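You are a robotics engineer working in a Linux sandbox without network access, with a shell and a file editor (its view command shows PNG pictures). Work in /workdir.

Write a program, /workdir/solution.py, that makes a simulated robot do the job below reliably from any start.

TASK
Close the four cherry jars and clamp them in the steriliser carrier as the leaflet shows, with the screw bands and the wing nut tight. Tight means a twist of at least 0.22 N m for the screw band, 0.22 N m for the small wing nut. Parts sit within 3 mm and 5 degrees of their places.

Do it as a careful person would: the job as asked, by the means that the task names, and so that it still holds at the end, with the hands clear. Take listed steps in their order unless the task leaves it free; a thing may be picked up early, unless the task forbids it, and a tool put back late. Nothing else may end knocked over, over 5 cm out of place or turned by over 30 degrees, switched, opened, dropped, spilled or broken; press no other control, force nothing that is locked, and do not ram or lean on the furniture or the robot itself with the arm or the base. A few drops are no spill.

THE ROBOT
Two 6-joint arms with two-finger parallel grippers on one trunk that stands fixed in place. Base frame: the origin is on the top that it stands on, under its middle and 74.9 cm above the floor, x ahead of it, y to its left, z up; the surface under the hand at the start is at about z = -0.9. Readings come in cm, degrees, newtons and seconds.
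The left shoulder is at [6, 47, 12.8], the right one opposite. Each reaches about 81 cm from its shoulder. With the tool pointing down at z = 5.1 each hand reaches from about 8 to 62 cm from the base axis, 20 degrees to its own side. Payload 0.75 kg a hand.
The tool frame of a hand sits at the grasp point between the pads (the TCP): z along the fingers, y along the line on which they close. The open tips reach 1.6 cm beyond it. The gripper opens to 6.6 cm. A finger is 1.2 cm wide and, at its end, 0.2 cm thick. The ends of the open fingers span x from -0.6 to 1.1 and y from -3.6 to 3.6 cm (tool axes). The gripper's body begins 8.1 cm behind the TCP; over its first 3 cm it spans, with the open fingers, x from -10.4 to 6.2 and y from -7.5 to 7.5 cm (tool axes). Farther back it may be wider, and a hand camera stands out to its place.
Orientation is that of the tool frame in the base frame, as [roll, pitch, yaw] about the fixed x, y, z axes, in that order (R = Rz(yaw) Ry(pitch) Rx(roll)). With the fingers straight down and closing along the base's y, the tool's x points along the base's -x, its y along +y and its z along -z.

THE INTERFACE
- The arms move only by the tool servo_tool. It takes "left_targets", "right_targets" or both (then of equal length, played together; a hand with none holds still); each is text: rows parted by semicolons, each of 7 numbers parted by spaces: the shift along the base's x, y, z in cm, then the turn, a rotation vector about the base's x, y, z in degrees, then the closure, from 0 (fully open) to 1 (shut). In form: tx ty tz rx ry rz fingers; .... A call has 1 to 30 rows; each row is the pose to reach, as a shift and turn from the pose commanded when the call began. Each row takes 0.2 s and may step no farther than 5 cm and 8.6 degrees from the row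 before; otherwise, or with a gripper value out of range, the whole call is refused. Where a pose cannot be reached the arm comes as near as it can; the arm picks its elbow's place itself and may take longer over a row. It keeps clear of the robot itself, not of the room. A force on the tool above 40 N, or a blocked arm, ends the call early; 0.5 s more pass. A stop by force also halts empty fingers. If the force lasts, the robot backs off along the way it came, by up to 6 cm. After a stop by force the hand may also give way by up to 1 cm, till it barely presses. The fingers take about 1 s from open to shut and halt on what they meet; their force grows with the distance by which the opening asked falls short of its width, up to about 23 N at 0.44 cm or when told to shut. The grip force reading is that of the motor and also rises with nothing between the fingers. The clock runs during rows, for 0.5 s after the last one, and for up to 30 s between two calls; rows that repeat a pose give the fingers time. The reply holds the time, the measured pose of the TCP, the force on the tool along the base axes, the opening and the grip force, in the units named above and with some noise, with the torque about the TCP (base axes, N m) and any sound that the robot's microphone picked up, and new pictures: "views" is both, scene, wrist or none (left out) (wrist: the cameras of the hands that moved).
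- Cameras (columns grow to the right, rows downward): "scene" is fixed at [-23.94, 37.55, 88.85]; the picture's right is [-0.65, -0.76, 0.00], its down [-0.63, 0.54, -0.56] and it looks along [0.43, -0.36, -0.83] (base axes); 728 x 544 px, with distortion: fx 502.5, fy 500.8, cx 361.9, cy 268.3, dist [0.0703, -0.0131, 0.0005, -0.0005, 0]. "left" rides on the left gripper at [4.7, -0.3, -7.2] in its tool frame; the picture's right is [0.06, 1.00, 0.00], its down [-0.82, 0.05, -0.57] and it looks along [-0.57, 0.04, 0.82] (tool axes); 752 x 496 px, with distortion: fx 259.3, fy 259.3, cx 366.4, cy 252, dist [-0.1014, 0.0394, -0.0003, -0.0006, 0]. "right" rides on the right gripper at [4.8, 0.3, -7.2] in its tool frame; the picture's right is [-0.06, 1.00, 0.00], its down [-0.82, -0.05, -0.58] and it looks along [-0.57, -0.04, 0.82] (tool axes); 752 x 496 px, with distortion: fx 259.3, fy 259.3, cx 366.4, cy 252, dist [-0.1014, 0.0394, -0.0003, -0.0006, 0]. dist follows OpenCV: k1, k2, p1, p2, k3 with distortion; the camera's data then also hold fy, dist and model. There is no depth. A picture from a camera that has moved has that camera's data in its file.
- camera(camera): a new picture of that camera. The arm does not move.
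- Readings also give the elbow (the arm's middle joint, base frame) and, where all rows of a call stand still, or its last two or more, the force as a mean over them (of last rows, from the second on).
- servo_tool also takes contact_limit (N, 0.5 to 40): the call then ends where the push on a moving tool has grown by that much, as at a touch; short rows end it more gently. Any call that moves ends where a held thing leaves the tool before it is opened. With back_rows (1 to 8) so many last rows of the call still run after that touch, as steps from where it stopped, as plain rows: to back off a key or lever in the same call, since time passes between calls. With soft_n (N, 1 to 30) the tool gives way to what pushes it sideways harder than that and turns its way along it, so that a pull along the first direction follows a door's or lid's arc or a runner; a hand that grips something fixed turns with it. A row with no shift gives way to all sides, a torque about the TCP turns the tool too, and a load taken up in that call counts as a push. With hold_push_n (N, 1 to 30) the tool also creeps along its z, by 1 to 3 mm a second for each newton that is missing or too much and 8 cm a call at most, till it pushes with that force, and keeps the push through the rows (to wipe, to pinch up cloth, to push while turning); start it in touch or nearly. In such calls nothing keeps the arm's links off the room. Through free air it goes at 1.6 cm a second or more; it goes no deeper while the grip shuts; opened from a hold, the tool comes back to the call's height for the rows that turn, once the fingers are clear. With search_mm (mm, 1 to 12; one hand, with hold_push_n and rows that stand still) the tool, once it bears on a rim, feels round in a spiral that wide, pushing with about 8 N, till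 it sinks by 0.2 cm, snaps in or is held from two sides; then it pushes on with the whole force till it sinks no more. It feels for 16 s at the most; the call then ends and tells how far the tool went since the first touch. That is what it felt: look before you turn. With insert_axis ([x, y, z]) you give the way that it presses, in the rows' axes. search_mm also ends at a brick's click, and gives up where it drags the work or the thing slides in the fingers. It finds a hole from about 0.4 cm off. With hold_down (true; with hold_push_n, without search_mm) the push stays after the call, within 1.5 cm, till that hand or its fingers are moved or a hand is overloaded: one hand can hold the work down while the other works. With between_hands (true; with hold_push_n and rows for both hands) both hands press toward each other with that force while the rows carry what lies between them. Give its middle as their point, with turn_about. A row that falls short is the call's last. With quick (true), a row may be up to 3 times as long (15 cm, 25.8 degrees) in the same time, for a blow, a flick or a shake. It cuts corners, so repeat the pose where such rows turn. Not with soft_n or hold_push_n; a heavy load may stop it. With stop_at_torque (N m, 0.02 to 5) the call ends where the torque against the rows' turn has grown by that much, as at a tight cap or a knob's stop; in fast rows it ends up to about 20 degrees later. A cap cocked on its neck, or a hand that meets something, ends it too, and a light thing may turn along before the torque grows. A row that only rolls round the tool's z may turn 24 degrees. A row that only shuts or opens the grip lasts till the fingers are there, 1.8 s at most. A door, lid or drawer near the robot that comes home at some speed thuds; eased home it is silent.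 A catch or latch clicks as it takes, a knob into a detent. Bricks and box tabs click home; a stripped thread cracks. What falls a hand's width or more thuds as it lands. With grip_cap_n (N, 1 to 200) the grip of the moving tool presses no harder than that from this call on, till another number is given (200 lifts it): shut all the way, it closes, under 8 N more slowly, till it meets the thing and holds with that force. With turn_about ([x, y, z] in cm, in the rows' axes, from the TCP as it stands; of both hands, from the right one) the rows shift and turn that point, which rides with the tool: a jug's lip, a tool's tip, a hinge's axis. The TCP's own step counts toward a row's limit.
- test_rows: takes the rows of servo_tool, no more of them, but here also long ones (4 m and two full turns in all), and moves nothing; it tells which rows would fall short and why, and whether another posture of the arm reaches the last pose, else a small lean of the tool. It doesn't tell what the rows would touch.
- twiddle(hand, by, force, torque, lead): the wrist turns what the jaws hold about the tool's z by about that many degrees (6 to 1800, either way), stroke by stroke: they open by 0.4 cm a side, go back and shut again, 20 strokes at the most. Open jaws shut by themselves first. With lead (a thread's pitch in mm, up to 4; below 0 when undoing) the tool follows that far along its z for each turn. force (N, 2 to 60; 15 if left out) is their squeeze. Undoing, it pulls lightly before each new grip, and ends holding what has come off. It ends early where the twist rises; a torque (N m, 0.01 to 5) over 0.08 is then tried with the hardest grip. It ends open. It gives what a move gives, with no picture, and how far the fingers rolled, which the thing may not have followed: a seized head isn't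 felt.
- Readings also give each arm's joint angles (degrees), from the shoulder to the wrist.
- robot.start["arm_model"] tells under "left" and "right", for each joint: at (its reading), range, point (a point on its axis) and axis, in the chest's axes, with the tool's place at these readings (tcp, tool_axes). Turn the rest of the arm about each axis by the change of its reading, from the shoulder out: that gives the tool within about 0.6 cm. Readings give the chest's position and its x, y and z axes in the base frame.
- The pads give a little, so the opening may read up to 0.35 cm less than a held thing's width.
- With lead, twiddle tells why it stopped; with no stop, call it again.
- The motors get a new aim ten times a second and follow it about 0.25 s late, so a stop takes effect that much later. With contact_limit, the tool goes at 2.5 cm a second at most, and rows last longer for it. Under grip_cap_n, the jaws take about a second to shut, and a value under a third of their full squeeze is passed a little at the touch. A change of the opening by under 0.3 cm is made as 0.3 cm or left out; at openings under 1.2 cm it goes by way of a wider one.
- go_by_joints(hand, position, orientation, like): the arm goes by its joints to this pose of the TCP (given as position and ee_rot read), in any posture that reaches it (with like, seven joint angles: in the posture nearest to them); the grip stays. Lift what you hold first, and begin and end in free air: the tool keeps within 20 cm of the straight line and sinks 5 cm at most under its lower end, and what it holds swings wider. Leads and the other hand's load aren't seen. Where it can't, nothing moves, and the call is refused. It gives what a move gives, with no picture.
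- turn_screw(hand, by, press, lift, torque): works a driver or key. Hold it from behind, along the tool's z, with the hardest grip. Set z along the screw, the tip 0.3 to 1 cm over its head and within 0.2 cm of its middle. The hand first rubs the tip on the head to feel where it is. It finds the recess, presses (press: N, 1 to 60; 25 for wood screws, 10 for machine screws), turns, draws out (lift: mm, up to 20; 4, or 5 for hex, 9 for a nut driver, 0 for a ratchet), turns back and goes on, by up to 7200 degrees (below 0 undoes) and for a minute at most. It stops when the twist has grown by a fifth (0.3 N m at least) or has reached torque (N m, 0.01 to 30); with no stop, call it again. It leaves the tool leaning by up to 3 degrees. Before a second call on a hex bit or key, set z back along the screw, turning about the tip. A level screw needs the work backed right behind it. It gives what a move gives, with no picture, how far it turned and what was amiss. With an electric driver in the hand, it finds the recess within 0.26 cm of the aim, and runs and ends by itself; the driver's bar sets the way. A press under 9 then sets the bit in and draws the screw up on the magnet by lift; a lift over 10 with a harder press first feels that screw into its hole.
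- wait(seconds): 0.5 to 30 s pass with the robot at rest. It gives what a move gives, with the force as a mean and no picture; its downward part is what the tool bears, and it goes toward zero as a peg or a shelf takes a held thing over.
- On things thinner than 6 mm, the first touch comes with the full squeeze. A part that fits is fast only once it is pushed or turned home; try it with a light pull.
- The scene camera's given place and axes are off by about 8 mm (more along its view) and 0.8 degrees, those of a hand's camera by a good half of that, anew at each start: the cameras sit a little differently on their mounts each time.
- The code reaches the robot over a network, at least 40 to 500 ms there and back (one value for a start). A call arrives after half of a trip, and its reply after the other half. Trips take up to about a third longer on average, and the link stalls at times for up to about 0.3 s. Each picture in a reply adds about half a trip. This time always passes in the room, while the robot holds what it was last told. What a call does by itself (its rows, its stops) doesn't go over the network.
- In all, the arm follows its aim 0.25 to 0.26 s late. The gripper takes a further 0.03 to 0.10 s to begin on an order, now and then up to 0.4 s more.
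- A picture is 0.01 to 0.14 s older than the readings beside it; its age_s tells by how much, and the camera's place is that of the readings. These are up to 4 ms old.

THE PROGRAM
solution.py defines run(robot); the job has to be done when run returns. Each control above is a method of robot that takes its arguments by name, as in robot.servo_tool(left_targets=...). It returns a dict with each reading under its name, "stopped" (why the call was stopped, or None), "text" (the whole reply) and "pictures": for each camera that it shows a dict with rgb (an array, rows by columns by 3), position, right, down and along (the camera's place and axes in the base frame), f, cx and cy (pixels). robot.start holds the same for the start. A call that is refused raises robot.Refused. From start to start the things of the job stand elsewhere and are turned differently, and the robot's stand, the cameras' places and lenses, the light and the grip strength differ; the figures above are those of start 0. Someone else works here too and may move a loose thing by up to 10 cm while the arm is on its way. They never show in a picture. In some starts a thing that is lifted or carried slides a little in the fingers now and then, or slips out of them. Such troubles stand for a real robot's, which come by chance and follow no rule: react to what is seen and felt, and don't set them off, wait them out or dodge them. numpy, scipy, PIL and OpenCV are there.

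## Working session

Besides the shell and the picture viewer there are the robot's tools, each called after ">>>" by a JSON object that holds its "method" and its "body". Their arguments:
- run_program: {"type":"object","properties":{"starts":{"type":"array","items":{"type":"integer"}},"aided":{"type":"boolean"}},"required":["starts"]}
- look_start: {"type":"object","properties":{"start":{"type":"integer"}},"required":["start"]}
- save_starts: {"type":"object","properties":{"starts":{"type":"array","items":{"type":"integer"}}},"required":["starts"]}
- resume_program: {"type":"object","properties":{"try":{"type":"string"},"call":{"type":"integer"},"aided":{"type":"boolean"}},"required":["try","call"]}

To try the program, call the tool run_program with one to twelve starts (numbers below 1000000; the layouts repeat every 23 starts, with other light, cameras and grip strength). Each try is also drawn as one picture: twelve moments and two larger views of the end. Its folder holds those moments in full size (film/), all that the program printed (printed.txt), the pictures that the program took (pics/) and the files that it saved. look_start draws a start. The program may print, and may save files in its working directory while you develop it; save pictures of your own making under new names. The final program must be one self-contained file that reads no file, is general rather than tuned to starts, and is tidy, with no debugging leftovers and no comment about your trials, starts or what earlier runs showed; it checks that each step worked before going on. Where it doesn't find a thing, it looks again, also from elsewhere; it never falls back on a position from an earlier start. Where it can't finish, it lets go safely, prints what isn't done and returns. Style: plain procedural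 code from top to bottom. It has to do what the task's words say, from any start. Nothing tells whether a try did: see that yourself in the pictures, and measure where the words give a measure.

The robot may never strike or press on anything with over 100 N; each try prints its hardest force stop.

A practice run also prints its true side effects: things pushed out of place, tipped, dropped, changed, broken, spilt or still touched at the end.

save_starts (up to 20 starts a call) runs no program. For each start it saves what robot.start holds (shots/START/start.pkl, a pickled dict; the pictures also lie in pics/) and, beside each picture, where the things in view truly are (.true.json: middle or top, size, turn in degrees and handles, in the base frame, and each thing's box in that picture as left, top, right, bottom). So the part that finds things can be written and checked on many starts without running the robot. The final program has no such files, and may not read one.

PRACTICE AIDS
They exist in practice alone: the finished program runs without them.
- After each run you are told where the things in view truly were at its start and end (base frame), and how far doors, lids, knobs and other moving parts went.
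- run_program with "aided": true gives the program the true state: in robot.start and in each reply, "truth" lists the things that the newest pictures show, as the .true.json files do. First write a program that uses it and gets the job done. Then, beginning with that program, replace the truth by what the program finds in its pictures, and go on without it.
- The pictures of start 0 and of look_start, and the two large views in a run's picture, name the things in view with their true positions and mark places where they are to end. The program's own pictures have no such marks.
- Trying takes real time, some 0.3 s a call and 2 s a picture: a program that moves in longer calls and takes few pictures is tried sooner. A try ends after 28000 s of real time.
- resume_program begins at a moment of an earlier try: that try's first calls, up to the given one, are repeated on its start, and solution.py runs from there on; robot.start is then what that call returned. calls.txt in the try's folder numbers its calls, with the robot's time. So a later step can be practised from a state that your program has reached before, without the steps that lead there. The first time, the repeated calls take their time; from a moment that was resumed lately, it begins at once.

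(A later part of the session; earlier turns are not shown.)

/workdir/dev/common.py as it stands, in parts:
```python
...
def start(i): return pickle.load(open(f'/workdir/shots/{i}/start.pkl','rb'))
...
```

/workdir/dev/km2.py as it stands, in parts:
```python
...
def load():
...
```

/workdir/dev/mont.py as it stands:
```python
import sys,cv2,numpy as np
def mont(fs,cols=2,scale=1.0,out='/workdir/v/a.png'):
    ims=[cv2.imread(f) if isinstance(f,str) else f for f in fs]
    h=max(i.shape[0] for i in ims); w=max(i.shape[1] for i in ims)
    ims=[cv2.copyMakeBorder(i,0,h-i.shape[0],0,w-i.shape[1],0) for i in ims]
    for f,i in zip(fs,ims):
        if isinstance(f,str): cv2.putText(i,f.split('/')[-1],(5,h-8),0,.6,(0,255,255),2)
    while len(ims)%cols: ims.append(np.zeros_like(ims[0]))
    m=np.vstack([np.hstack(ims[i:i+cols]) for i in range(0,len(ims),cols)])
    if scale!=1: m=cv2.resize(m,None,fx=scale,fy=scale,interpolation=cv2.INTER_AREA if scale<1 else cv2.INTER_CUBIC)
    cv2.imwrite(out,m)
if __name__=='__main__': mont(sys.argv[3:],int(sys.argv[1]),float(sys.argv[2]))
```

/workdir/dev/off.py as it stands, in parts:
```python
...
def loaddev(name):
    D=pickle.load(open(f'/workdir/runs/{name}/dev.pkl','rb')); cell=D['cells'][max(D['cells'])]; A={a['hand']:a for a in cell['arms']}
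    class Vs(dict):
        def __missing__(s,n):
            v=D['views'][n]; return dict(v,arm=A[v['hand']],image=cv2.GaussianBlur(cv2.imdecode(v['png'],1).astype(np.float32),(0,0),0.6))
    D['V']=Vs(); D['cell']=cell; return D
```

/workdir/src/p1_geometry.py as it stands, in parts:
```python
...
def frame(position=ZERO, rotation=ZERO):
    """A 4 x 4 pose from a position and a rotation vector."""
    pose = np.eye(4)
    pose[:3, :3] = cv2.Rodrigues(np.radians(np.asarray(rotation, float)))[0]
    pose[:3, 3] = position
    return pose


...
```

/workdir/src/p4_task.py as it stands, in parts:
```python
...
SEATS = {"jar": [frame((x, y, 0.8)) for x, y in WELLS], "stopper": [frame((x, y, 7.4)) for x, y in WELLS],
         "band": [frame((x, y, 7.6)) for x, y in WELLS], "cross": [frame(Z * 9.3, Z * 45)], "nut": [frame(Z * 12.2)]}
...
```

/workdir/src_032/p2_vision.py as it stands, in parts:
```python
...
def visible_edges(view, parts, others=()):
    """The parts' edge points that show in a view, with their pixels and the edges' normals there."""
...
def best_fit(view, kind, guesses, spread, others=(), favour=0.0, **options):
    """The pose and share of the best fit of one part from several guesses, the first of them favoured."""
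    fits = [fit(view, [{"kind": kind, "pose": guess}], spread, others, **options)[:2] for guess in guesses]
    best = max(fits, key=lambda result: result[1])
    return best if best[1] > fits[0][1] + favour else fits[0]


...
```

View /workdir/runs/034_start48/film.png

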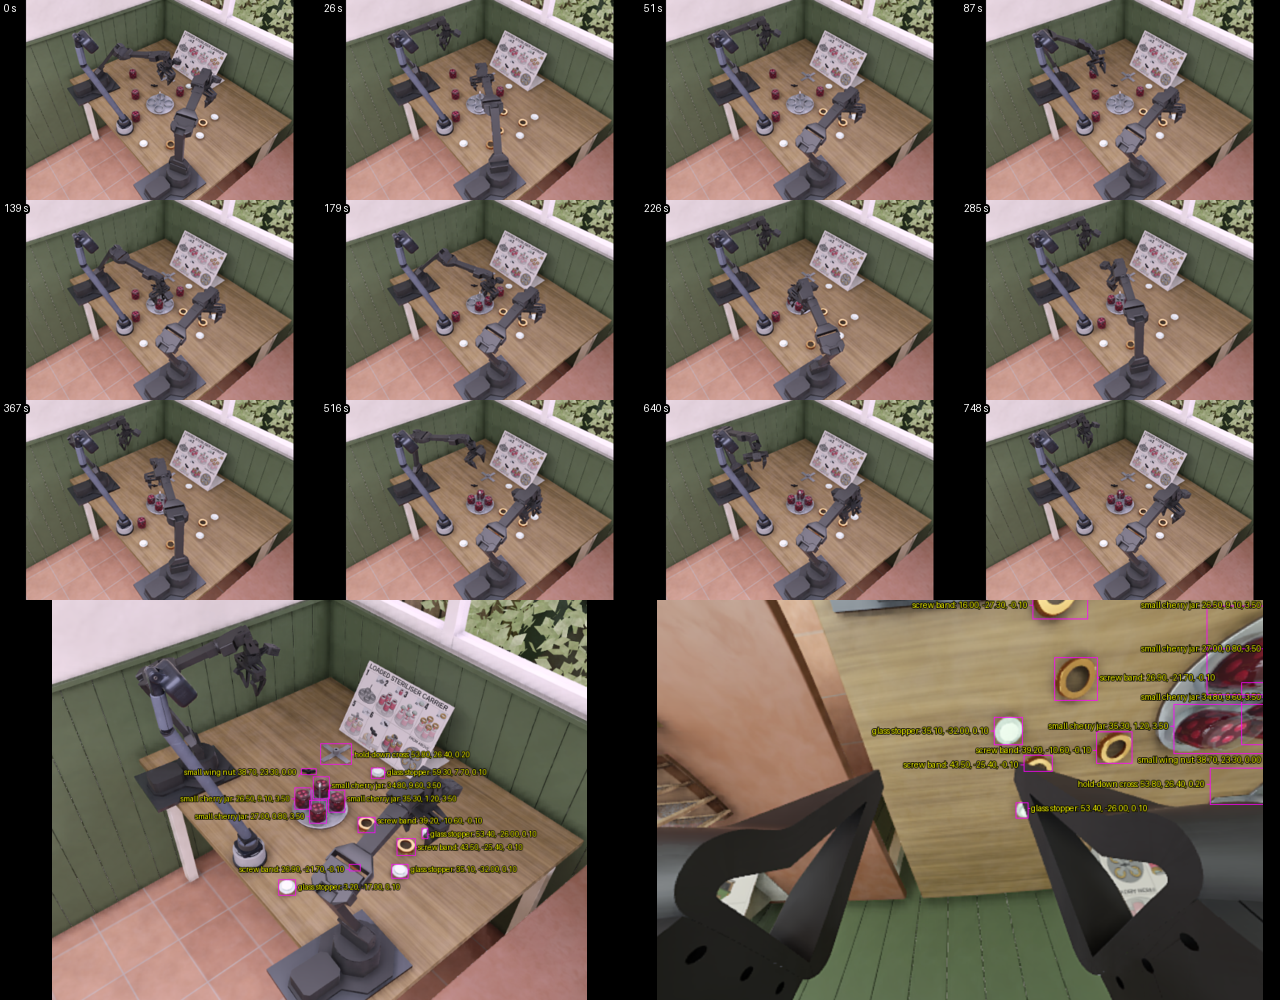

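>>> {"method": "run_program", "body": {"starts": [48], "aided": true}}

```text
start 48: the program ran to its end; ended at 304 s after 174 calls; force stops 0; side effects: none; picture: runs/035_start48/film.png
truly, at the start (base frame, cm): small cherry jar middle [10.0, 2.8, 2.7], turned 47.0 degrees; glass stopper middle [35.1, -32.0, 0.1], turned 61.0 degrees; small cherry jar middle [31.4, 42.1, 2.7], turned -173.0 degrees; glass stopper middle [3.2, -17.0, 0.1], turned -136.0 degrees; small cherry jar middle [48.8, 5.1, 2.7], turned 122.0 degrees; glass stopper middle [59.3, 7.7, 0.1], turned -61.0 degrees; small cherry jar middle [20.8, 21.0, 2.7], turned -24.0 degrees; glass stopper middle [53.4, -26.0, 0.1], turned 175.0 degrees; hold-down cross middle [53.8, 26.4, 0.2], turned 95.0 degrees; screw band middle [26.9, -21.7, -0.1], turned 75.0 degrees; screw band middle [16.0, -27.3, -0.1], turned -124.0 degrees; screw band middle [39.2, -10.6, -0.1], turned -157.0 degrees; screw band middle [43.5, -25.4, -0.1], turned 164.0 degrees; small wing nut middle [38.7, 23.3, 0.0], turned 136.0 degrees; steriliser carrier middle [31.0, 5.1, 5.4], turned -87.0 degrees; leaflet middle [75.1, 17.7, 12.4], turned -85.0 degrees
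truly, at the end (base frame, cm): small cherry jar middle [34.9, 9.5, 3.5], turned 110.0 degrees; glass stopper middle [35.1, -32.0, 0.1], turned 61.0 degrees; small cherry jar middle [35.4, 1.1, 3.5], turned -155.0 degrees; glass stopper middle [3.2, -17.0, 0.1], turned -136.0 degrees; small cherry jar middle [26.5, 9.1, 3.5], turned 111.0 degrees; glass stopper middle [59.3, 7.7, 0.1], turned -61.0 degrees; small cherry jar middle [27.0, 0.7, 3.5], turned -51.0 degrees; glass stopper middle [53.4, -26.0, 0.1], turned 175.0 degrees; hold-down cross middle [53.8, 26.4, 0.2], turned 95.0 degrees; screw band middle [26.9, -21.7, -0.1], turned 75.0 degrees; screw band middle [16.0, -27.3, -0.1], turned -124.0 degrees; screw band middle [39.2, -10.6, -0.1], turned -157.0 degrees; screw band middle [43.5, -25.4, -0.1], turned 164.0 degrees; small wing nut middle [38.7, 23.3, 0.0], turned 136.0 degrees
Done: the jars are closed and clamped.
```

```bash
cd /workdir && python3 dev/sm.py 035; grep -E ' fit ' runs/035_start48/trace.txt | awk '{for(i=1;i<=NF;i++) if($i=="share") printf "%s:%s:%s ", $1, substr($4,length($4)-5), $(i+1)}'; echo; ls runs/034_start48/pics | sed -n '1,10p' | tr '\n' ' '; cat runs/034_start48/pics/$(ls runs/034_start48/pics | grep json | sed -n 30p); echo; python3 - <<'E'
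import glob,json,os
o=[]
for f in sorted(glob.glob('/workdir/runs/034_start48/pics/*.json'))[24:100]:
    j=json.load(open(f)); o.append('%s(%.0f,%.0f,%.0f)'%(os.path.basename(f)[:5],*j['position']))
print(*o)
E
```

```text
035_start48 33 |Jl0|Jl0 d d|Jl8|Jl16
52:ognise:0.74 52:ose_in:0.73 54:ose_in:0.76 56:ose_in:0.82 61:n_hand:0.73 61:sembly:0.98 66:n_hand:0.71 66:sembly:0.95 70:sembly:0.98 70:nspect:0.75 72:ognise:0.79 72:ose_in:0.78 74:ose_in:0.81 76:ose_in:0.92 81:n_hand:0.94 81:sembly:0.77 93:n_hand:0.96 93:sembly:0.74 100:n_hand:0.93 100:sembly:0.76 114:n_hand:0.80 114:sembly:0.78 118:sembly:0.81 118:nspect:0.83 120:ognise:0.79 120:ose_in:0.80 122:ose_in:0.82 125:ose_in:0.92 130:n_hand:0.81 130:sembly:0.82 136:n_hand:0.79 136:sembly:0.77 140:sembly:0.83 140:nspect:0.79 142:ognise:0.86 142:ose_in:0.84 144:ose_in:0.78 149:ose_in:0.80 156:n_hand:0.88 156:sembly:0.63 165:n_hand:0.75 165:sembly:0.70 169:sembly:0.65 169:nspect:0.75 
000_left.json 000_left.png 000_right.json 000_right.png 000_scene.json 000_scene.png 004_right.json 004_right.png 006_right.json 006_right.png {"position": [27.11, 43.18, 12.06], "right": [0.2246, 0.9743, -0.0186], "down": [0.7971, -0.1727, 0.5786], "along": [0.5605, -0.1448, -0.8153], "f": 259.3, "cx": 366.4, "cy": 252.0, "fy": 259.3, "dist": [-0.1014, 0.0394, -0.0003, -0.0006, 0], "model": "radial", "age_s": 0.034}
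060_l(28,34,17) 062_l(29,16,29) 065_l(23,12,28) 068_l(27,43,25) 070_l(27,43,15) 072_l(27,43,12) 079_l(27,5,16) 085_l(27,5,13) 089_l(27,5,16) 092_l(18,25,26) 094_l(18,25,16) 096_l(18,25,12) 102_l(31,1,16) 107_l(31,1,13) 111_l(31,1,16) 114_l(42,10,25) 116_l(45,9,15) 123_l(45,9,12) 132_l(23,14,16) 137_r(15,-8,37) 140_r(6,-23,38) 142_r(20,-21,37) 144_r(30,-12,34) 146_r(37,-27,36) 148_r(24,-41,37) 151_l(15,9,37) 153_l(6,24,38) 155_l(20,22,37) 157_l(29,12,34) 159_l(37,28,36) 162_l(23,42,38) 165_l(23,7,23) 167_l(17,5,13) 173_r(21,-12,36) 175_r(12,-27,37) 177_r(24,-27,37) 179_r(32,-18,33) 181_r(39,-34,36) 183_r(28,-47,37) 186_l(21,12,36) 188_l(12,27,37) 190_l(24,27,37) 192_l(33,18,33) 194_l(39,35,36) 196_l(29,47,38) 199_l(19,2,24) 201_l(16,-1,14) 204_l(16,-1,11) 211_l(16,0,11) 222_r(18,-12,36) 225_r(8,-27,37) 227_r(21,-26,37) 229_r(30,-16,33) 231_r(37,-32,35) 233_r(25,-46,37) 235_l(18,12,36) 238_l(9,27,37) 240_l(21,26,37) 242_l(30,17,33) 244_l(37,33,36) 246_l(26,46,38) 249_l(9,-3,26) 251_l(9,-3,16) 255_l(8,-3,13) 260_l(33,8,18) 266_l(33,9,14) 270_l(33,9,17) 273_r(16,-8,37) 275_r(6,-23,38) 277_r(20,-21,37) 279_r(30,-12,34) 282_r(37,-27,36) 284_r(24,-41,37) 286_l(15,9,37) 288_l(6,24,38) 290_l(20,22,37)
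```

```bash
cd /workdir && python3 - <<'E'
import cv2,numpy as np
ims=[]
for n in (123,132,165,167,204,211,260,266,270):
    im=cv2.imread('runs/034_start48/pics/%03d_left.png'%n)[:,126:626].copy(); cv2.putText(im,str(n),(5,25),0,.8,(0,255,255),2); ims.append(im)
cv2.imwrite('v/a.png',cv2.resize(np.vstack([np.hstack(ims[i:i+3]) for i in (0,3,6)]),None,fx=.8,fy=.8,interpolation=cv2.INTER_AREA))
E
cat dev/off.py | head -60
```

```text
import pickle,sys,time
from mont import mont
for f in ('p1_geometry','p2_vision'): exec(open(f'/workdir/src/{f}.py').read())
np.set_printoptions(precision=2,suppress=True,linewidth=220,legacy='1.25')
KIND={'small cherry jar':'jar','glass stopper':'stopper','hold-down cross':'cross','screw band':'band','small wing nut':'nut','steriliser carrier':'carrier','leaflet':'leaflet'}
def loadrun(st,run='012'):
    L=pickle.load(open(f'/workdir/runs/{run}_start{st}/log.pkl','rb')); B=pickle.load(open(f'/workdir/dev/ba_012_start{st}.pkl','rb'))
    parts=[dict(kind=KIND[t['name']],pose=frame([*t['centre'][:2],B['z0']],Z*t['yaw'])) for t in B['th']]
    return L,parts,B['z0']
def overlay(view,parts,others=(),z=3,pad=15,size=None,col=(0,255,0)):
    _,uv,_=visible_edges(view,parts,others); im=view['image'][...,::-1].astype(np.uint8)
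    if not len(uv): return np.zeros((10,10,3),np.uint8)
    lo,hi=uv.min(0)-pad,uv.max(0)+pad
    if size: z=size/(hi-lo).max(); c=(lo+hi)/2; lo=c-size/z/2; hi=c+size/z/2
    im=cv2.warpAffine(im,np.array([[z,0,-lo[0]*z],[0,z,-lo[1]*z]]),tuple(((hi-lo)*z).round().astype(int)),flags=cv2.INTER_CUBIC)
    for u in uv: cv2.circle(im,tuple(((u-lo)*z*16).astype(int)),14,col,-1,cv2.LINE_AA,4)
    return im
def geofit(kind,make,g,obs,keys,reaches=(5,4,3,3,2,2),sd=(.1,.1,.1,.2,.2,1)):
    """obs: list of (view,pose,others); returns refined g and poses"""
    poses=[o[1] for o in obs]; n=len(keys); g0=dict(g)
    for reach in reaches:
        H=np.zeros((n+6*len(obs),)*2); b=np.zeros(len(H)); R=[]
        for i,(v,P0,others) in enumerate(obs):
            P=poses[i]; cam=camera_of(v); eye=apply(inv(P),cam[:3,3]); SHAPES[kind].update(make(g))
            E,_=edges_of(kind,eye); W=apply(P,E); pts,uv,nn=visible_edges(v,[dict(kind=kind,pose=P)],others)
            s=slice(n+6*i,n+6*i+6); pr=np.diag(np.array(sd,float)**-2); H[s,s]+=pr; b[s]-=pr@difference(P,P0)
            if len(pts)<5: continue
            idx=[np.argmin(norm(W-p,axis=1)) for p in pts]; off,w=seek_edges(v,uv,nn,reach); w=w/(1+(off/(reach/3))**2)
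            r=((project(v,cam,pts[:,None]+0.01*np.eye(3))-uv[:,None])*nn[:,None]).sum(2)/0.01
            Jm=np.zeros((len(pts),len(H))); Jm[:,s]=np.c_[r,np.radians(np.cross(pts-P[:3,3],r))]
            for j,k in enumerate(keys):
                for e in (1e-5,-1e-5):
                    SHAPES[kind].update(make({**g,k:g[k]+e})); E2,_=edges_of(kind,eye)
                    if len(E2)==len(E): Jm[:,j]=((apply(P,E2)-W)[idx]*r).sum(1)/e; break
            H+=Jm.T*w@Jm; b+=Jm.T*w@off; R.append(off[w>0])
        H[:n,:n]+=np.eye(n)*10; b[:n]-=10*np.array([g[k]-g0[k] for k in keys]); x=np.linalg.solve(H,b)
        for j,k in enumerate(keys): g[k]+=x[j]
        poses=[moved(P,d[:3],d[3:]) for P,d in zip(poses,x[n:].reshape(-1,6))]
    SHAPES[kind].update(make(g)); print(kind,{k:round(float(v),3) for k,v in g.items()},'res',np.median(abs(np.concatenate(R))).round(2))
    return poses
def loaddev(name):
    D=pickle.load(open(f'/workdir/runs/{name}/dev.pkl','rb')); cell=D['cells'][max(D['cells'])]; A={a['hand']:a for a in cell['arms']}
    class Vs(dict):
        def __missing__(s,n):
            v=D['views'][n]; return dict(v,arm=A[v['hand']],image=cv2.GaussianBlur(cv2.imdecode(v['png'],1).astype(np.float32),(0,0),0.6))
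    D['V']=Vs(); D['cell']=cell; return D
```

View /workdir/v/a.png

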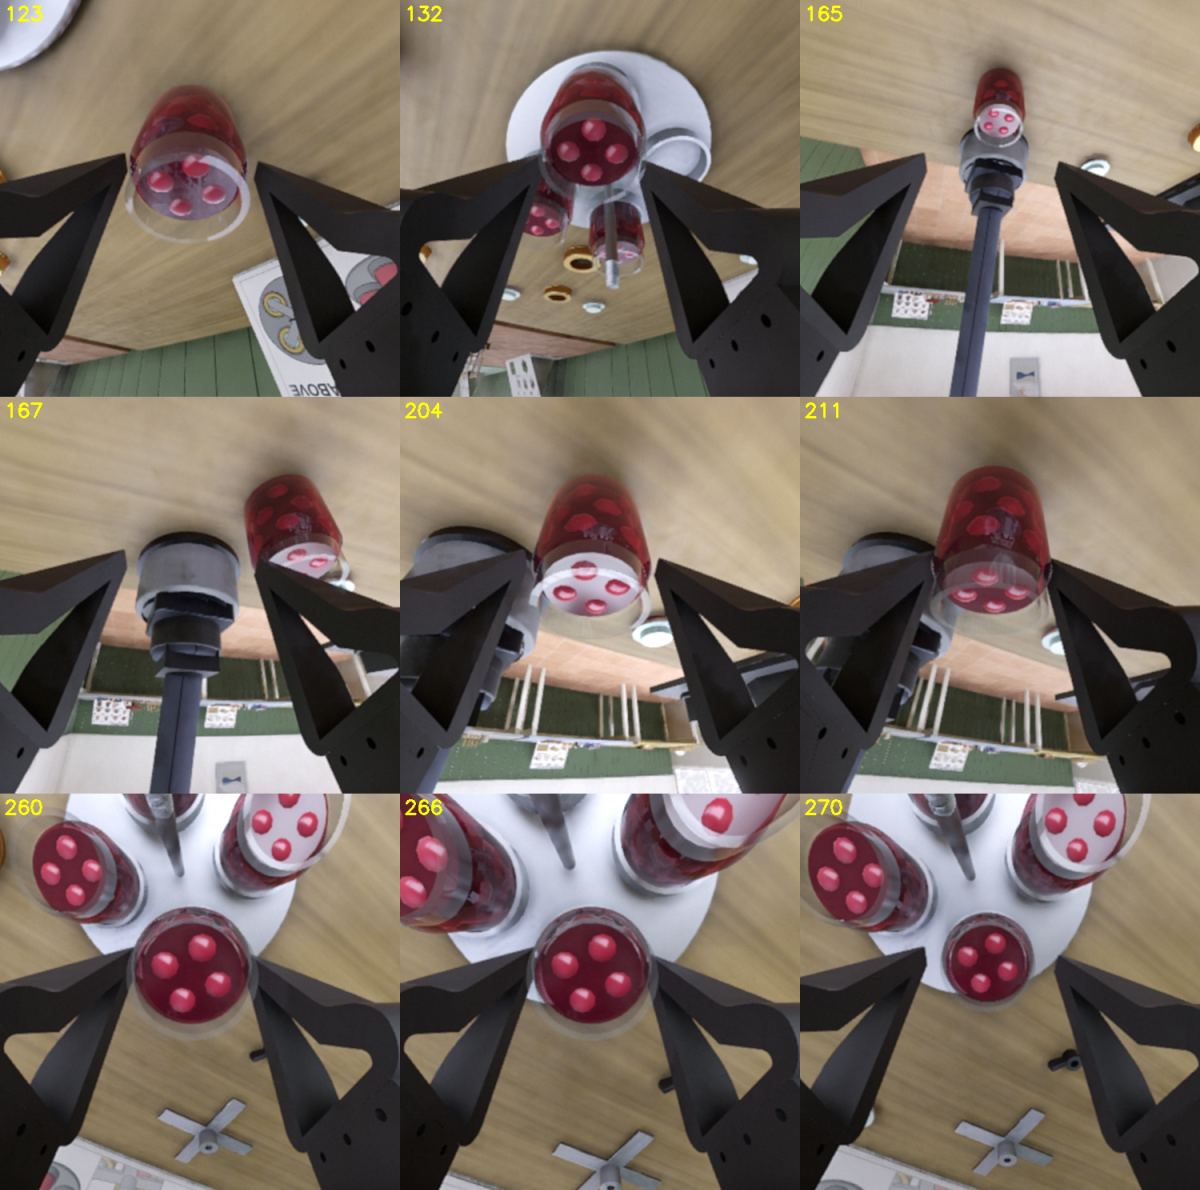

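```bash
cd /workdir && sed -n '128,135p;203,213p' runs/034_start48/calls.txt | tr '\n' ';'; cat > solution.py <<'E'
def run(robot):
    print(robot.start["text"][:1100])
E
```

```text
128 246.6 s servo_tool;129 248.5 s servo_tool;130 249.3 s servo_tool;131 251.3 s servo_tool;132 252.1 s servo_tool;133 254.1 s servo_tool;134 254.9 s servo_tool;135 269.8 s servo_tool;203 387.5 s servo_tool;204 389.3 s servo_tool;205 390.1 s servo_tool;206 391.9 s servo_tool;207 392.7 s servo_tool;208 394.7 s servo_tool;209 395.5 s servo_tool;210 397.5 s servo_tool;211 398.3 s servo_tool;212 410.5 s servo_tool;213 411.4 s servo_tool;
```

>>> {"method": "resume_program", "body": {"try": "034_start48", "call": 131}}

```text
start 48: the program ran to its end; ended at 251 s after 0 calls; force stops 0; side effects: none; picture: runs/036_start48/film.png
truly, at the start (base frame, cm): small cherry jar middle [10.0, 2.8, 2.7], turned 47.0 degrees; glass stopper middle [35.1, -32.0, 0.1], turned 61.0 degrees; small cherry jar middle [31.4, 42.1, 2.7], turned -173.0 degrees; glass stopper middle [3.2, -17.0, 0.1], turned -136.0 degrees; small cherry jar middle [48.8, 5.1, 2.7], turned 122.0 degrees; glass stopper middle [59.3, 7.7, 0.1], turned -61.0 degrees; small cherry jar middle [20.8, 21.0, 2.7], turned -24.0 degrees; glass stopper middle [53.4, -26.0, 0.1], turned 175.0 degrees; hold-down cross middle [53.8, 26.4, 0.2], turned 95.0 degrees; screw band middle [26.9, -21.7, -0.1], turned 75.0 degrees; screw band middle [16.0, -27.3, -0.1], turned -124.0 degrees; screw band middle [39.2, -10.6, -0.1], turned -157.0 degrees; screw band middle [43.5, -25.4, -0.1], turned 164.0 degrees; small wing nut middle [38.7, 23.3, 0.0], turned 136.0 degrees; steriliser carrier middle [31.0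, 5.1, 5.4], turned -87.0 degrees; leaflet middle [75.1, 17.7, 12.4], turned -85.0 degrees
truly, at the end (base frame, cm): small cherry jar middle [10.0, 2.8, 2.7], turned 47.0 degrees; glass stopper middle [35.1, -32.0, 0.1], turned 61.0 degrees; small cherry jar middle [27.0, 0.8, 3.5], turned 116.0 degrees; glass stopper middle [3.2, -17.0, 0.1], turned -136.0 degrees; small cherry jar middle [26.5, 9.0, 3.5], turned 127.0 degrees; glass stopper middle [59.3, 7.7, 0.1], turned -61.0 degrees; small cherry jar middle [35.3, 1.2, 3.5], turned 39.0 degrees; glass stopper middle [53.4, -26.0, 0.1], turned 175.0 degrees; hold-down cross middle [53.8, 26.4, 0.2], turned 95.0 degrees; screw band middle [26.9, -21.7, -0.1], turned 75.0 degrees; screw band middle [16.0, -27.3, -0.1], turned -124.0 degrees; screw band middle [39.2, -10.6, -0.1], turned -157.0 degrees; screw band middle [43.5, -25.4, -0.1], turned 164.0 degrees; small wing nut middle [38.7, 23.3, 0.0], turned 136.0 degrees; steriliser carrier middle [31.0, 5.1, 5.4], turned -87.0 degrees; leaflet middle [75.1, 17.7, 12.4], turned -85.0 degrees
clock: 251.3
left_position: [42.16, 29.98, 29.59]
left_ee_rot: [-171.1, 6.8, -151.0]
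left_wrist_force: [-1.4, -0.9, -3.4]
left_wrist_torque: [-0.04, -0.08, 0.06]
left_grip_width: 6.6
left_finger_force: 0.1
left_joint angles: [25.3, 1.7, 0.0, 75.7, -0.3, 91.5, 53.8]
left_elbow: [12.2, 44.09, 42.59]
right_position: [28.25, -41.98, 30.28]
right_ee_rot: [179.7, 1.1, 177.5]
right_wrist_force: [3.6, 2.4, 3.1]
right_wrist_torque: [0.03, -0.05, -0.09]
right_grip_width: 6.6
right_finger_force: 0.1
right_joint angles: [12.7, -23.7, 0.0, 99.1, 0.0, 103.5, 15.1]
right_elbow: [-0.41, -48.42, 42.7]
left joints allow a turn about the tool's z of: [220.0, -120.0]
chest position: [-0.01, -0.01, 12.8]
chest axes: [[1.0, 0.0, 0.0], [0.0, 1.0, 0.0], [0.0, 0.0, 1.0]]
```

>>> {"method": "resume_program", "body": {"try": "034_start48", "call": 209}}

```text
start 48: the program ran to its end; ended at 396 s after 0 calls; force stops 0; side effects: none; picture: runs/037_start48/film.png
truly, at the start (base frame, cm): small cherry jar middle [10.0, 2.8, 2.7], turned 47.0 degrees; glass stopper middle [35.1, -32.0, 0.1], turned 61.0 degrees; small cherry jar middle [31.4, 42.1, 2.7], turned -173.0 degrees; glass stopper middle [3.2, -17.0, 0.1], turned -136.0 degrees; small cherry jar middle [48.8, 5.1, 2.7], turned 122.0 degrees; glass stopper middle [59.3, 7.7, 0.1], turned -61.0 degrees; small cherry jar middle [20.8, 21.0, 2.7], turned -24.0 degrees; glass stopper middle [53.4, -26.0, 0.1], turned 175.0 degrees; hold-down cross middle [53.8, 26.4, 0.2], turned 95.0 degrees; screw band middle [26.9, -21.7, -0.1], turned 75.0 degrees; screw band middle [16.0, -27.3, -0.1], turned -124.0 degrees; screw band middle [39.2, -10.6, -0.1], turned -157.0 degrees; screw band middle [43.5, -25.4, -0.1], turned 164.0 degrees; small wing nut middle [38.7, 23.3, 0.0], turned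 136.0 degrees; steriliser carrier middle [31.0, 5.1, 5.4], turned -87.0 degrees; leaflet middle [75.1, 17.7, 12.4], turned -85.0 degrees
truly, at the end (base frame, cm): small cherry jar middle [10.4, -3.9, 2.7], turned 44.0 degrees; glass stopper middle [35.1, -32.0, 0.1], turned 61.0 degrees; small cherry jar middle [27.0, 0.8, 3.5], turned 116.0 degrees; glass stopper middle [3.2, -17.0, 0.1], turned -136.0 degrees; small cherry jar middle [26.5, 9.1, 3.5], turned 125.0 degrees; glass stopper middle [59.3, 7.7, 0.1], turned -61.0 degrees; small cherry jar middle [35.3, 1.2, 3.5], turned 39.0 degrees; glass stopper middle [53.4, -26.0, 0.1], turned 175.0 degrees; hold-down cross middle [53.8, 26.4, 0.2], turned 95.0 degrees; screw band middle [26.9, -21.7, -0.1], turned 75.0 degrees; screw band middle [16.0, -27.3, -0.1], turned -124.0 degrees; screw band middle [39.2, -10.6, -0.1], turned -157.0 degrees; screw band middle [43.5, -25.4, -0.1], turned 164.0 degrees; small wing nut middle [38.7, 23.3, 0.0], turned 136.0 degrees; steriliser carrier middle [31.0, 5.1, 5.4], turned -87.0 degrees; leaflet middle [75.1, 17.7, 12.4], turned -85.0 degrees
clock: 395.6
left_position: [42.28, 29.98, 29.57]
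left_ee_rot: [178.5, 11.2, 148.4]
left_wrist_force: [-0.7, -1.3, -2.6]
left_mean force: [-0.21, -0.92, -2.42]
left_wrist_torque: [0.01, -0.09, 0.07]
left_grip_width: 6.6
left_finger_force: 0.0
left_joint angles: [25.2, 1.8, 0.0, 75.6, -0.2, 91.3, -6.3]
left_elbow: [12.2, 44.11, 42.6]
right_position: [28.25, -41.89, 30.48]
right_ee_rot: [-178.5, 1.3, -122.9]
right_wrist_force: [4.5, 1.0, 2.7]
right_mean force: [3.32, 1.55, 2.82]
right_wrist_torque: [0.04, -0.02, -0.07]
right_grip_width: 6.6
right_finger_force: 0.1
right_joint angles: [13.1, -24.1, 0.0, 99.0, -0.2, 103.2, -44.1]
right_elbow: [-0.6, -48.52, 42.59]
left joints allow a turn about the tool's z of: [160.0, -180.0]
chest position: [-0.01, -0.01, 12.8]
chest axes: [[1.0, 0.0, 0.0], [0.0, 1.0, 0.0], [0.0, 0.0, 1.0]]
```

```bash
cd /workdir && python3 - <<'E'
L=[l.split() for l in open('runs/034_start48/calls.txt')]; L=[l for l in L if l[0].isdigit()]
T={int(l[0]):float(l[1]) for l in L}
for a,b in ((94,114),(160,192)): print(*['%d:%.1f'%(n,T[n]-T[n-1]) for n in range(a,b)])
E
```

```text
94:1.8 95:1.3 96:1.0 97:1.1 98:1.0 99:0.8 100:1.2 101:1.1 102:1.0 103:1.4 104:1.0 105:2.0 106:3.1 107:0.8 108:1.3 109:1.2 110:2.9 111:3.0 112:0.8 113:2.0
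160:1.7 161:0.9 162:1.9 163:0.9 164:2.0 165:0.8 166:11.8 167:0.9 168:2.7 169:0.8 170:1.2 171:1.5 172:0.8 173:1.5 174:1.0 175:1.5 176:4.3 177:4.2 178:0.8 179:1.7 180:1.0 181:1.1 182:1.0 183:1.2 184:1.5 185:0.8 186:1.2 187:4.3 188:3.0 189:0.8 190:2.0 191:0.9
```

```bash
cd /workdir && cat > solution.py <<'E'
def run(robot):
    print("\n".join(l for l in robot.start["text"].split("\n") if not l.startswith(("right", "chest")))[:1200])
E
```

```text
(no output)
```

>>> {"method": "resume_program", "body": {"try": "034_start48", "call": 107}}

```text
start 48: the program ran to its end; ended at 215 s after 0 calls; force stops 0; side effects: canner jar2 is still touched; picture: runs/038_start48/film.png
truly, at the start (base frame, cm): small cherry jar middle [10.0, 2.8, 2.7], turned 47.0 degrees; glass stopper middle [35.1, -32.0, 0.1], turned 61.0 degrees; small cherry jar middle [31.4, 42.1, 2.7], turned -173.0 degrees; glass stopper middle [3.2, -17.0, 0.1], turned -136.0 degrees; small cherry jar middle [48.8, 5.1, 2.7], turned 122.0 degrees; glass stopper middle [59.3, 7.7, 0.1], turned -61.0 degrees; small cherry jar middle [20.8, 21.0, 2.7], turned -24.0 degrees; glass stopper middle [53.4, -26.0, 0.1], turned 175.0 degrees; hold-down cross middle [53.8, 26.4, 0.2], turned 95.0 degrees; screw band middle [26.9, -21.7, -0.1], turned 75.0 degrees; screw band middle [16.0, -27.3, -0.1], turned -124.0 degrees; screw band middle [39.2, -10.6, -0.1], turned -157.0 degrees; screw band middle [43.5, -25.4, -0.1], turned 164.0 degrees; small wing nut middle [38.7, 23.3, 0.0], turned 136.0 degrees; steriliser carrier middle [31.0, 5.1, 5.4], turned -87.0 degrees; leaflet middle [75.1, 17.7, 12.4], turned -85.0 degrees
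truly, at the end (base frame, cm): small cherry jar middle [10.0, 2.8, 2.7], turned 47.0 degrees; glass stopper middle [35.1, -32.0, 0.1], turned 61.0 degrees; small cherry jar middle [27.0, 0.8, 3.5], turned 116.0 degrees; glass stopper middle [3.2, -17.0, 0.1], turned -136.0 degrees; small cherry jar middle [26.1, 9.3, 5.2], turned 125.0 degrees; glass stopper middle [59.3, 7.7, 0.1], turned -61.0 degrees; small cherry jar middle [35.3, 1.2, 3.5], turned 39.0 degrees; glass stopper middle [53.4, -26.0, 0.1], turned 175.0 degrees; hold-down cross middle [53.8, 26.4, 0.2], turned 95.0 degrees; screw band middle [16.0, -27.3, -0.1], turned -124.0 degrees; screw band middle [39.2, -10.6, -0.1], turned -157.0 degrees; screw band middle [43.5, -25.4, -0.1], turned 164.0 degrees; small wing nut middle [38.7, 23.3, 0.0], turned 136.0 degrees; steriliser carrier middle [31.0, 5.1, 5.4], turned -87.0 degrees
clock: 214.4
left_position: [26.38, 8.83, 9.8]
left_ee_rot: [-178.6, 8.8, 122.8]
left_wrist_force: [0.1, -0.8, -0.1]
left_mean force: [0.58, -0.45, 0.05]
left_wrist_torque: [0.08, 0.05, -0.07]
left_grip_width: 4.9
left_finger_force: 32.5
left_joint angles: [61.6, 12.6, 0.0, 99.4, 0.8, 59.1, 3.8]
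left_elbow: [11.9, 36.11, 40.8]
left joints allow a turn about the tool's z of: [180.0, -170.0]
```

>>> {"method": "resume_program", "body": {"try": "034_start48", "call": 176}}

```text
start 48: the program ran to its end; ended at 345 s after 0 calls; force stops 0; side effects: canner jar0 is still touched; picture: runs/039_start48/film.png
truly, at the start (base frame, cm): small cherry jar middle [10.0, 2.8, 2.7], turned 47.0 degrees; glass stopper middle [35.1, -32.0, 0.1], turned 61.0 degrees; small cherry jar middle [31.4, 42.1, 2.7], turned -173.0 degrees; glass stopper middle [3.2, -17.0, 0.1], turned -136.0 degrees; small cherry jar middle [48.8, 5.1, 2.7], turned 122.0 degrees; glass stopper middle [59.3, 7.7, 0.1], turned -61.0 degrees; small cherry jar middle [20.8, 21.0, 2.7], turned -24.0 degrees; glass stopper middle [53.4, -26.0, 0.1], turned 175.0 degrees; hold-down cross middle [53.8, 26.4, 0.2], turned 95.0 degrees; screw band middle [26.9, -21.7, -0.1], turned 75.0 degrees; screw band middle [16.0, -27.3, -0.1], turned -124.0 degrees; screw band middle [39.2, -10.6, -0.1], turned -157.0 degrees; screw band middle [43.5, -25.4, -0.1], turned 164.0 degrees; small wing nut middle [38.7, 23.3, 0.0], turned 136.0 degrees; steriliser carrier middle [31.0, 5.1, 5.4], turned -87.0 degrees; leaflet middle [75.1, 17.7, 12.4], turned -85.0 degrees
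truly, at the end (base frame, cm): small cherry jar middle [26.8, 7.7, 10.9], turned 136.0 degrees; glass stopper middle [35.1, -32.0, 0.1], turned 61.0 degrees; small cherry jar middle [27.0, 0.8, 3.5], turned 116.0 degrees; glass stopper middle [3.2, -17.0, 0.1], turned -136.0 degrees; small cherry jar middle [26.7, 8.7, 3.8], turned 125.0 degrees; glass stopper middle [59.3, 7.7, 0.1], turned -61.0 degrees; small cherry jar middle [35.3, 1.2, 3.5], turned 39.0 degrees; glass stopper middle [53.4, -26.0, 0.1], turned 175.0 degrees; hold-down cross middle [53.8, 26.4, 0.2], turned 95.0 degrees; screw band middle [26.9, -21.7, -0.1], turned 75.0 degrees; screw band middle [16.0, -27.3, -0.1], turned -124.0 degrees; screw band middle [39.2, -10.6, -0.1], turned -157.0 degrees; screw band middle [43.5, -25.4, -0.1], turned 164.0 degrees; small wing nut middle [38.7, 23.3, 0.0], turned 136.0 degrees; steriliser carrier middle [31.0, 5.1, 5.4], turned -87.0 degrees
clock: 344.6
left_position: [26.73, 7.82, 13.03]
left_ee_rot: [-178.7, 22.0, 122.3]
left_wrist_force: [-1.6, 1.1, 28.6]
left_wrist_torque: [0.3, -0.09, 0.03]
left_grip_width: 5.46
left_finger_force: 32.9
left_joint angles: [62.3, 5.4, 0.0, 105.2, -0.6, 47.5, 4.5]
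left_elbow: [10.1, 39.19, 42.09]
left joints allow a turn about the tool's z of: [180.0, -170.0]
```

```bash
cd /workdir/dev && cat > t52.py <<'E'
from off import *
import glob,os
for f in ('p3_motion','p4_task'): exec(open(f'/workdir/src/{f}.py').read())
R={}
for d in sorted(glob.glob('/workdir/runs/032_*'))[int(sys.argv[1])::2]:
    D=loaddev(os.path.basename(d))
    car={f['n']:f for f in D['fits'] if 'find_assembly' in f['where'] and 'inspect' in f['where']}
    for f in D['fits']:
        if f['where'].endswith('inspect') and 'screw_home' not in f['where']:
            v=D['V'][f['n']]; k=f['parts'][0]['kind']; C=car[f['n']]['pose']; R.setdefault((k,'full'),[]).append(f['share'])
            others=f['others']+[dict(kind=k,pose=f['pose'])]; here=(inv(C)@f['pose'])[:2,3]
            tests=[]
            nk={'jar':'stopper','stopper':'band','cross':'nut','band':'cross'}.get(k)
            if nk: tests.append((nk,min(SEATS[nk],key=lambda s:norm(s[:2,3]-here))))
            if k=='jar': tests+=[('jar',s) for s in SEATS['jar'] if all(norm((C@s)[:2,3]-o['pose'][:2,3])>2 for o in others)]
            for kk,seat in tests:
                g=[C@seat@frame(rotation=Z*y) for y in (range(0,180,10) if kk=='nut' else [0])]
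                if len(visible_edges(v,[dict(kind=kk,pose=g[0])],others)[0])<(150 if kk=='jar' else 20): continue
                R.setdefault((kk,'empty'),[]).append(best_fit(v,kk,g,[.2,.2,.2,1,1,5],others)[1])
for k in sorted(R): print(k,len(R[k]),np.percentile(R[k],[0,10,50,90,100]))
E
(OMP_NUM_THREADS=1 python3 t52.py 0 > a.txt 2>&1 & OMP_NUM_THREADS=1 python3 t52.py 1 > b.txt 2>&1; wait); paste a.txt b.txt
```

```text
('band', 'empty') 24 [0.26 0.28 0.34 0.43 0.49]	('band', 'empty') 20 [0.26 0.28 0.34 0.44 0.47]
('band', 'full') 24 [0.82 0.87 0.91 0.95 0.97]	('band', 'full') 20 [0.84 0.86 0.91 0.96 0.97]
('cross', 'empty') 24 [0.15 0.2  0.25 0.33 0.36]	('cross', 'empty') 20 [0.2  0.24 0.28 0.32 0.35]
('cross', 'full') 6 [0.81 0.82 0.85 0.86 0.87]	('cross', 'full') 5 [0.72 0.73 0.85 0.86 0.86]
('jar', 'empty') 9 [0.14 0.15 0.25 0.28 0.3 ]	('jar', 'empty') 10 [0.17 0.17 0.19 0.24 0.25]
('jar', 'full') 24 [0.65 0.71 0.8  0.88 0.9 ]	('jar', 'full') 20 [0.7  0.72 0.76 0.86 0.89]
('nut', 'empty') 6 [0.24 0.28 0.37 0.43 0.45]	('nut', 'empty') 5 [0.28 0.3  0.33 0.4  0.41]
('nut', 'full') 6 [0.87 0.88 0.91 0.94 0.95]	('nut', 'full') 5 [0.82 0.86 0.93 0.94 0.95]
('stopper', 'empty') 24 [0.29 0.33 0.41 0.48 0.5 ]	('stopper', 'empty') 20 [0.3  0.32 0.43 0.48 0.58]
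('stopper', 'full') 24 [0.68 0.81 0.88 0.95 0.97]	('stopper', 'full') 20 [0.77 0.82 0.9  0.94 0.99]
```

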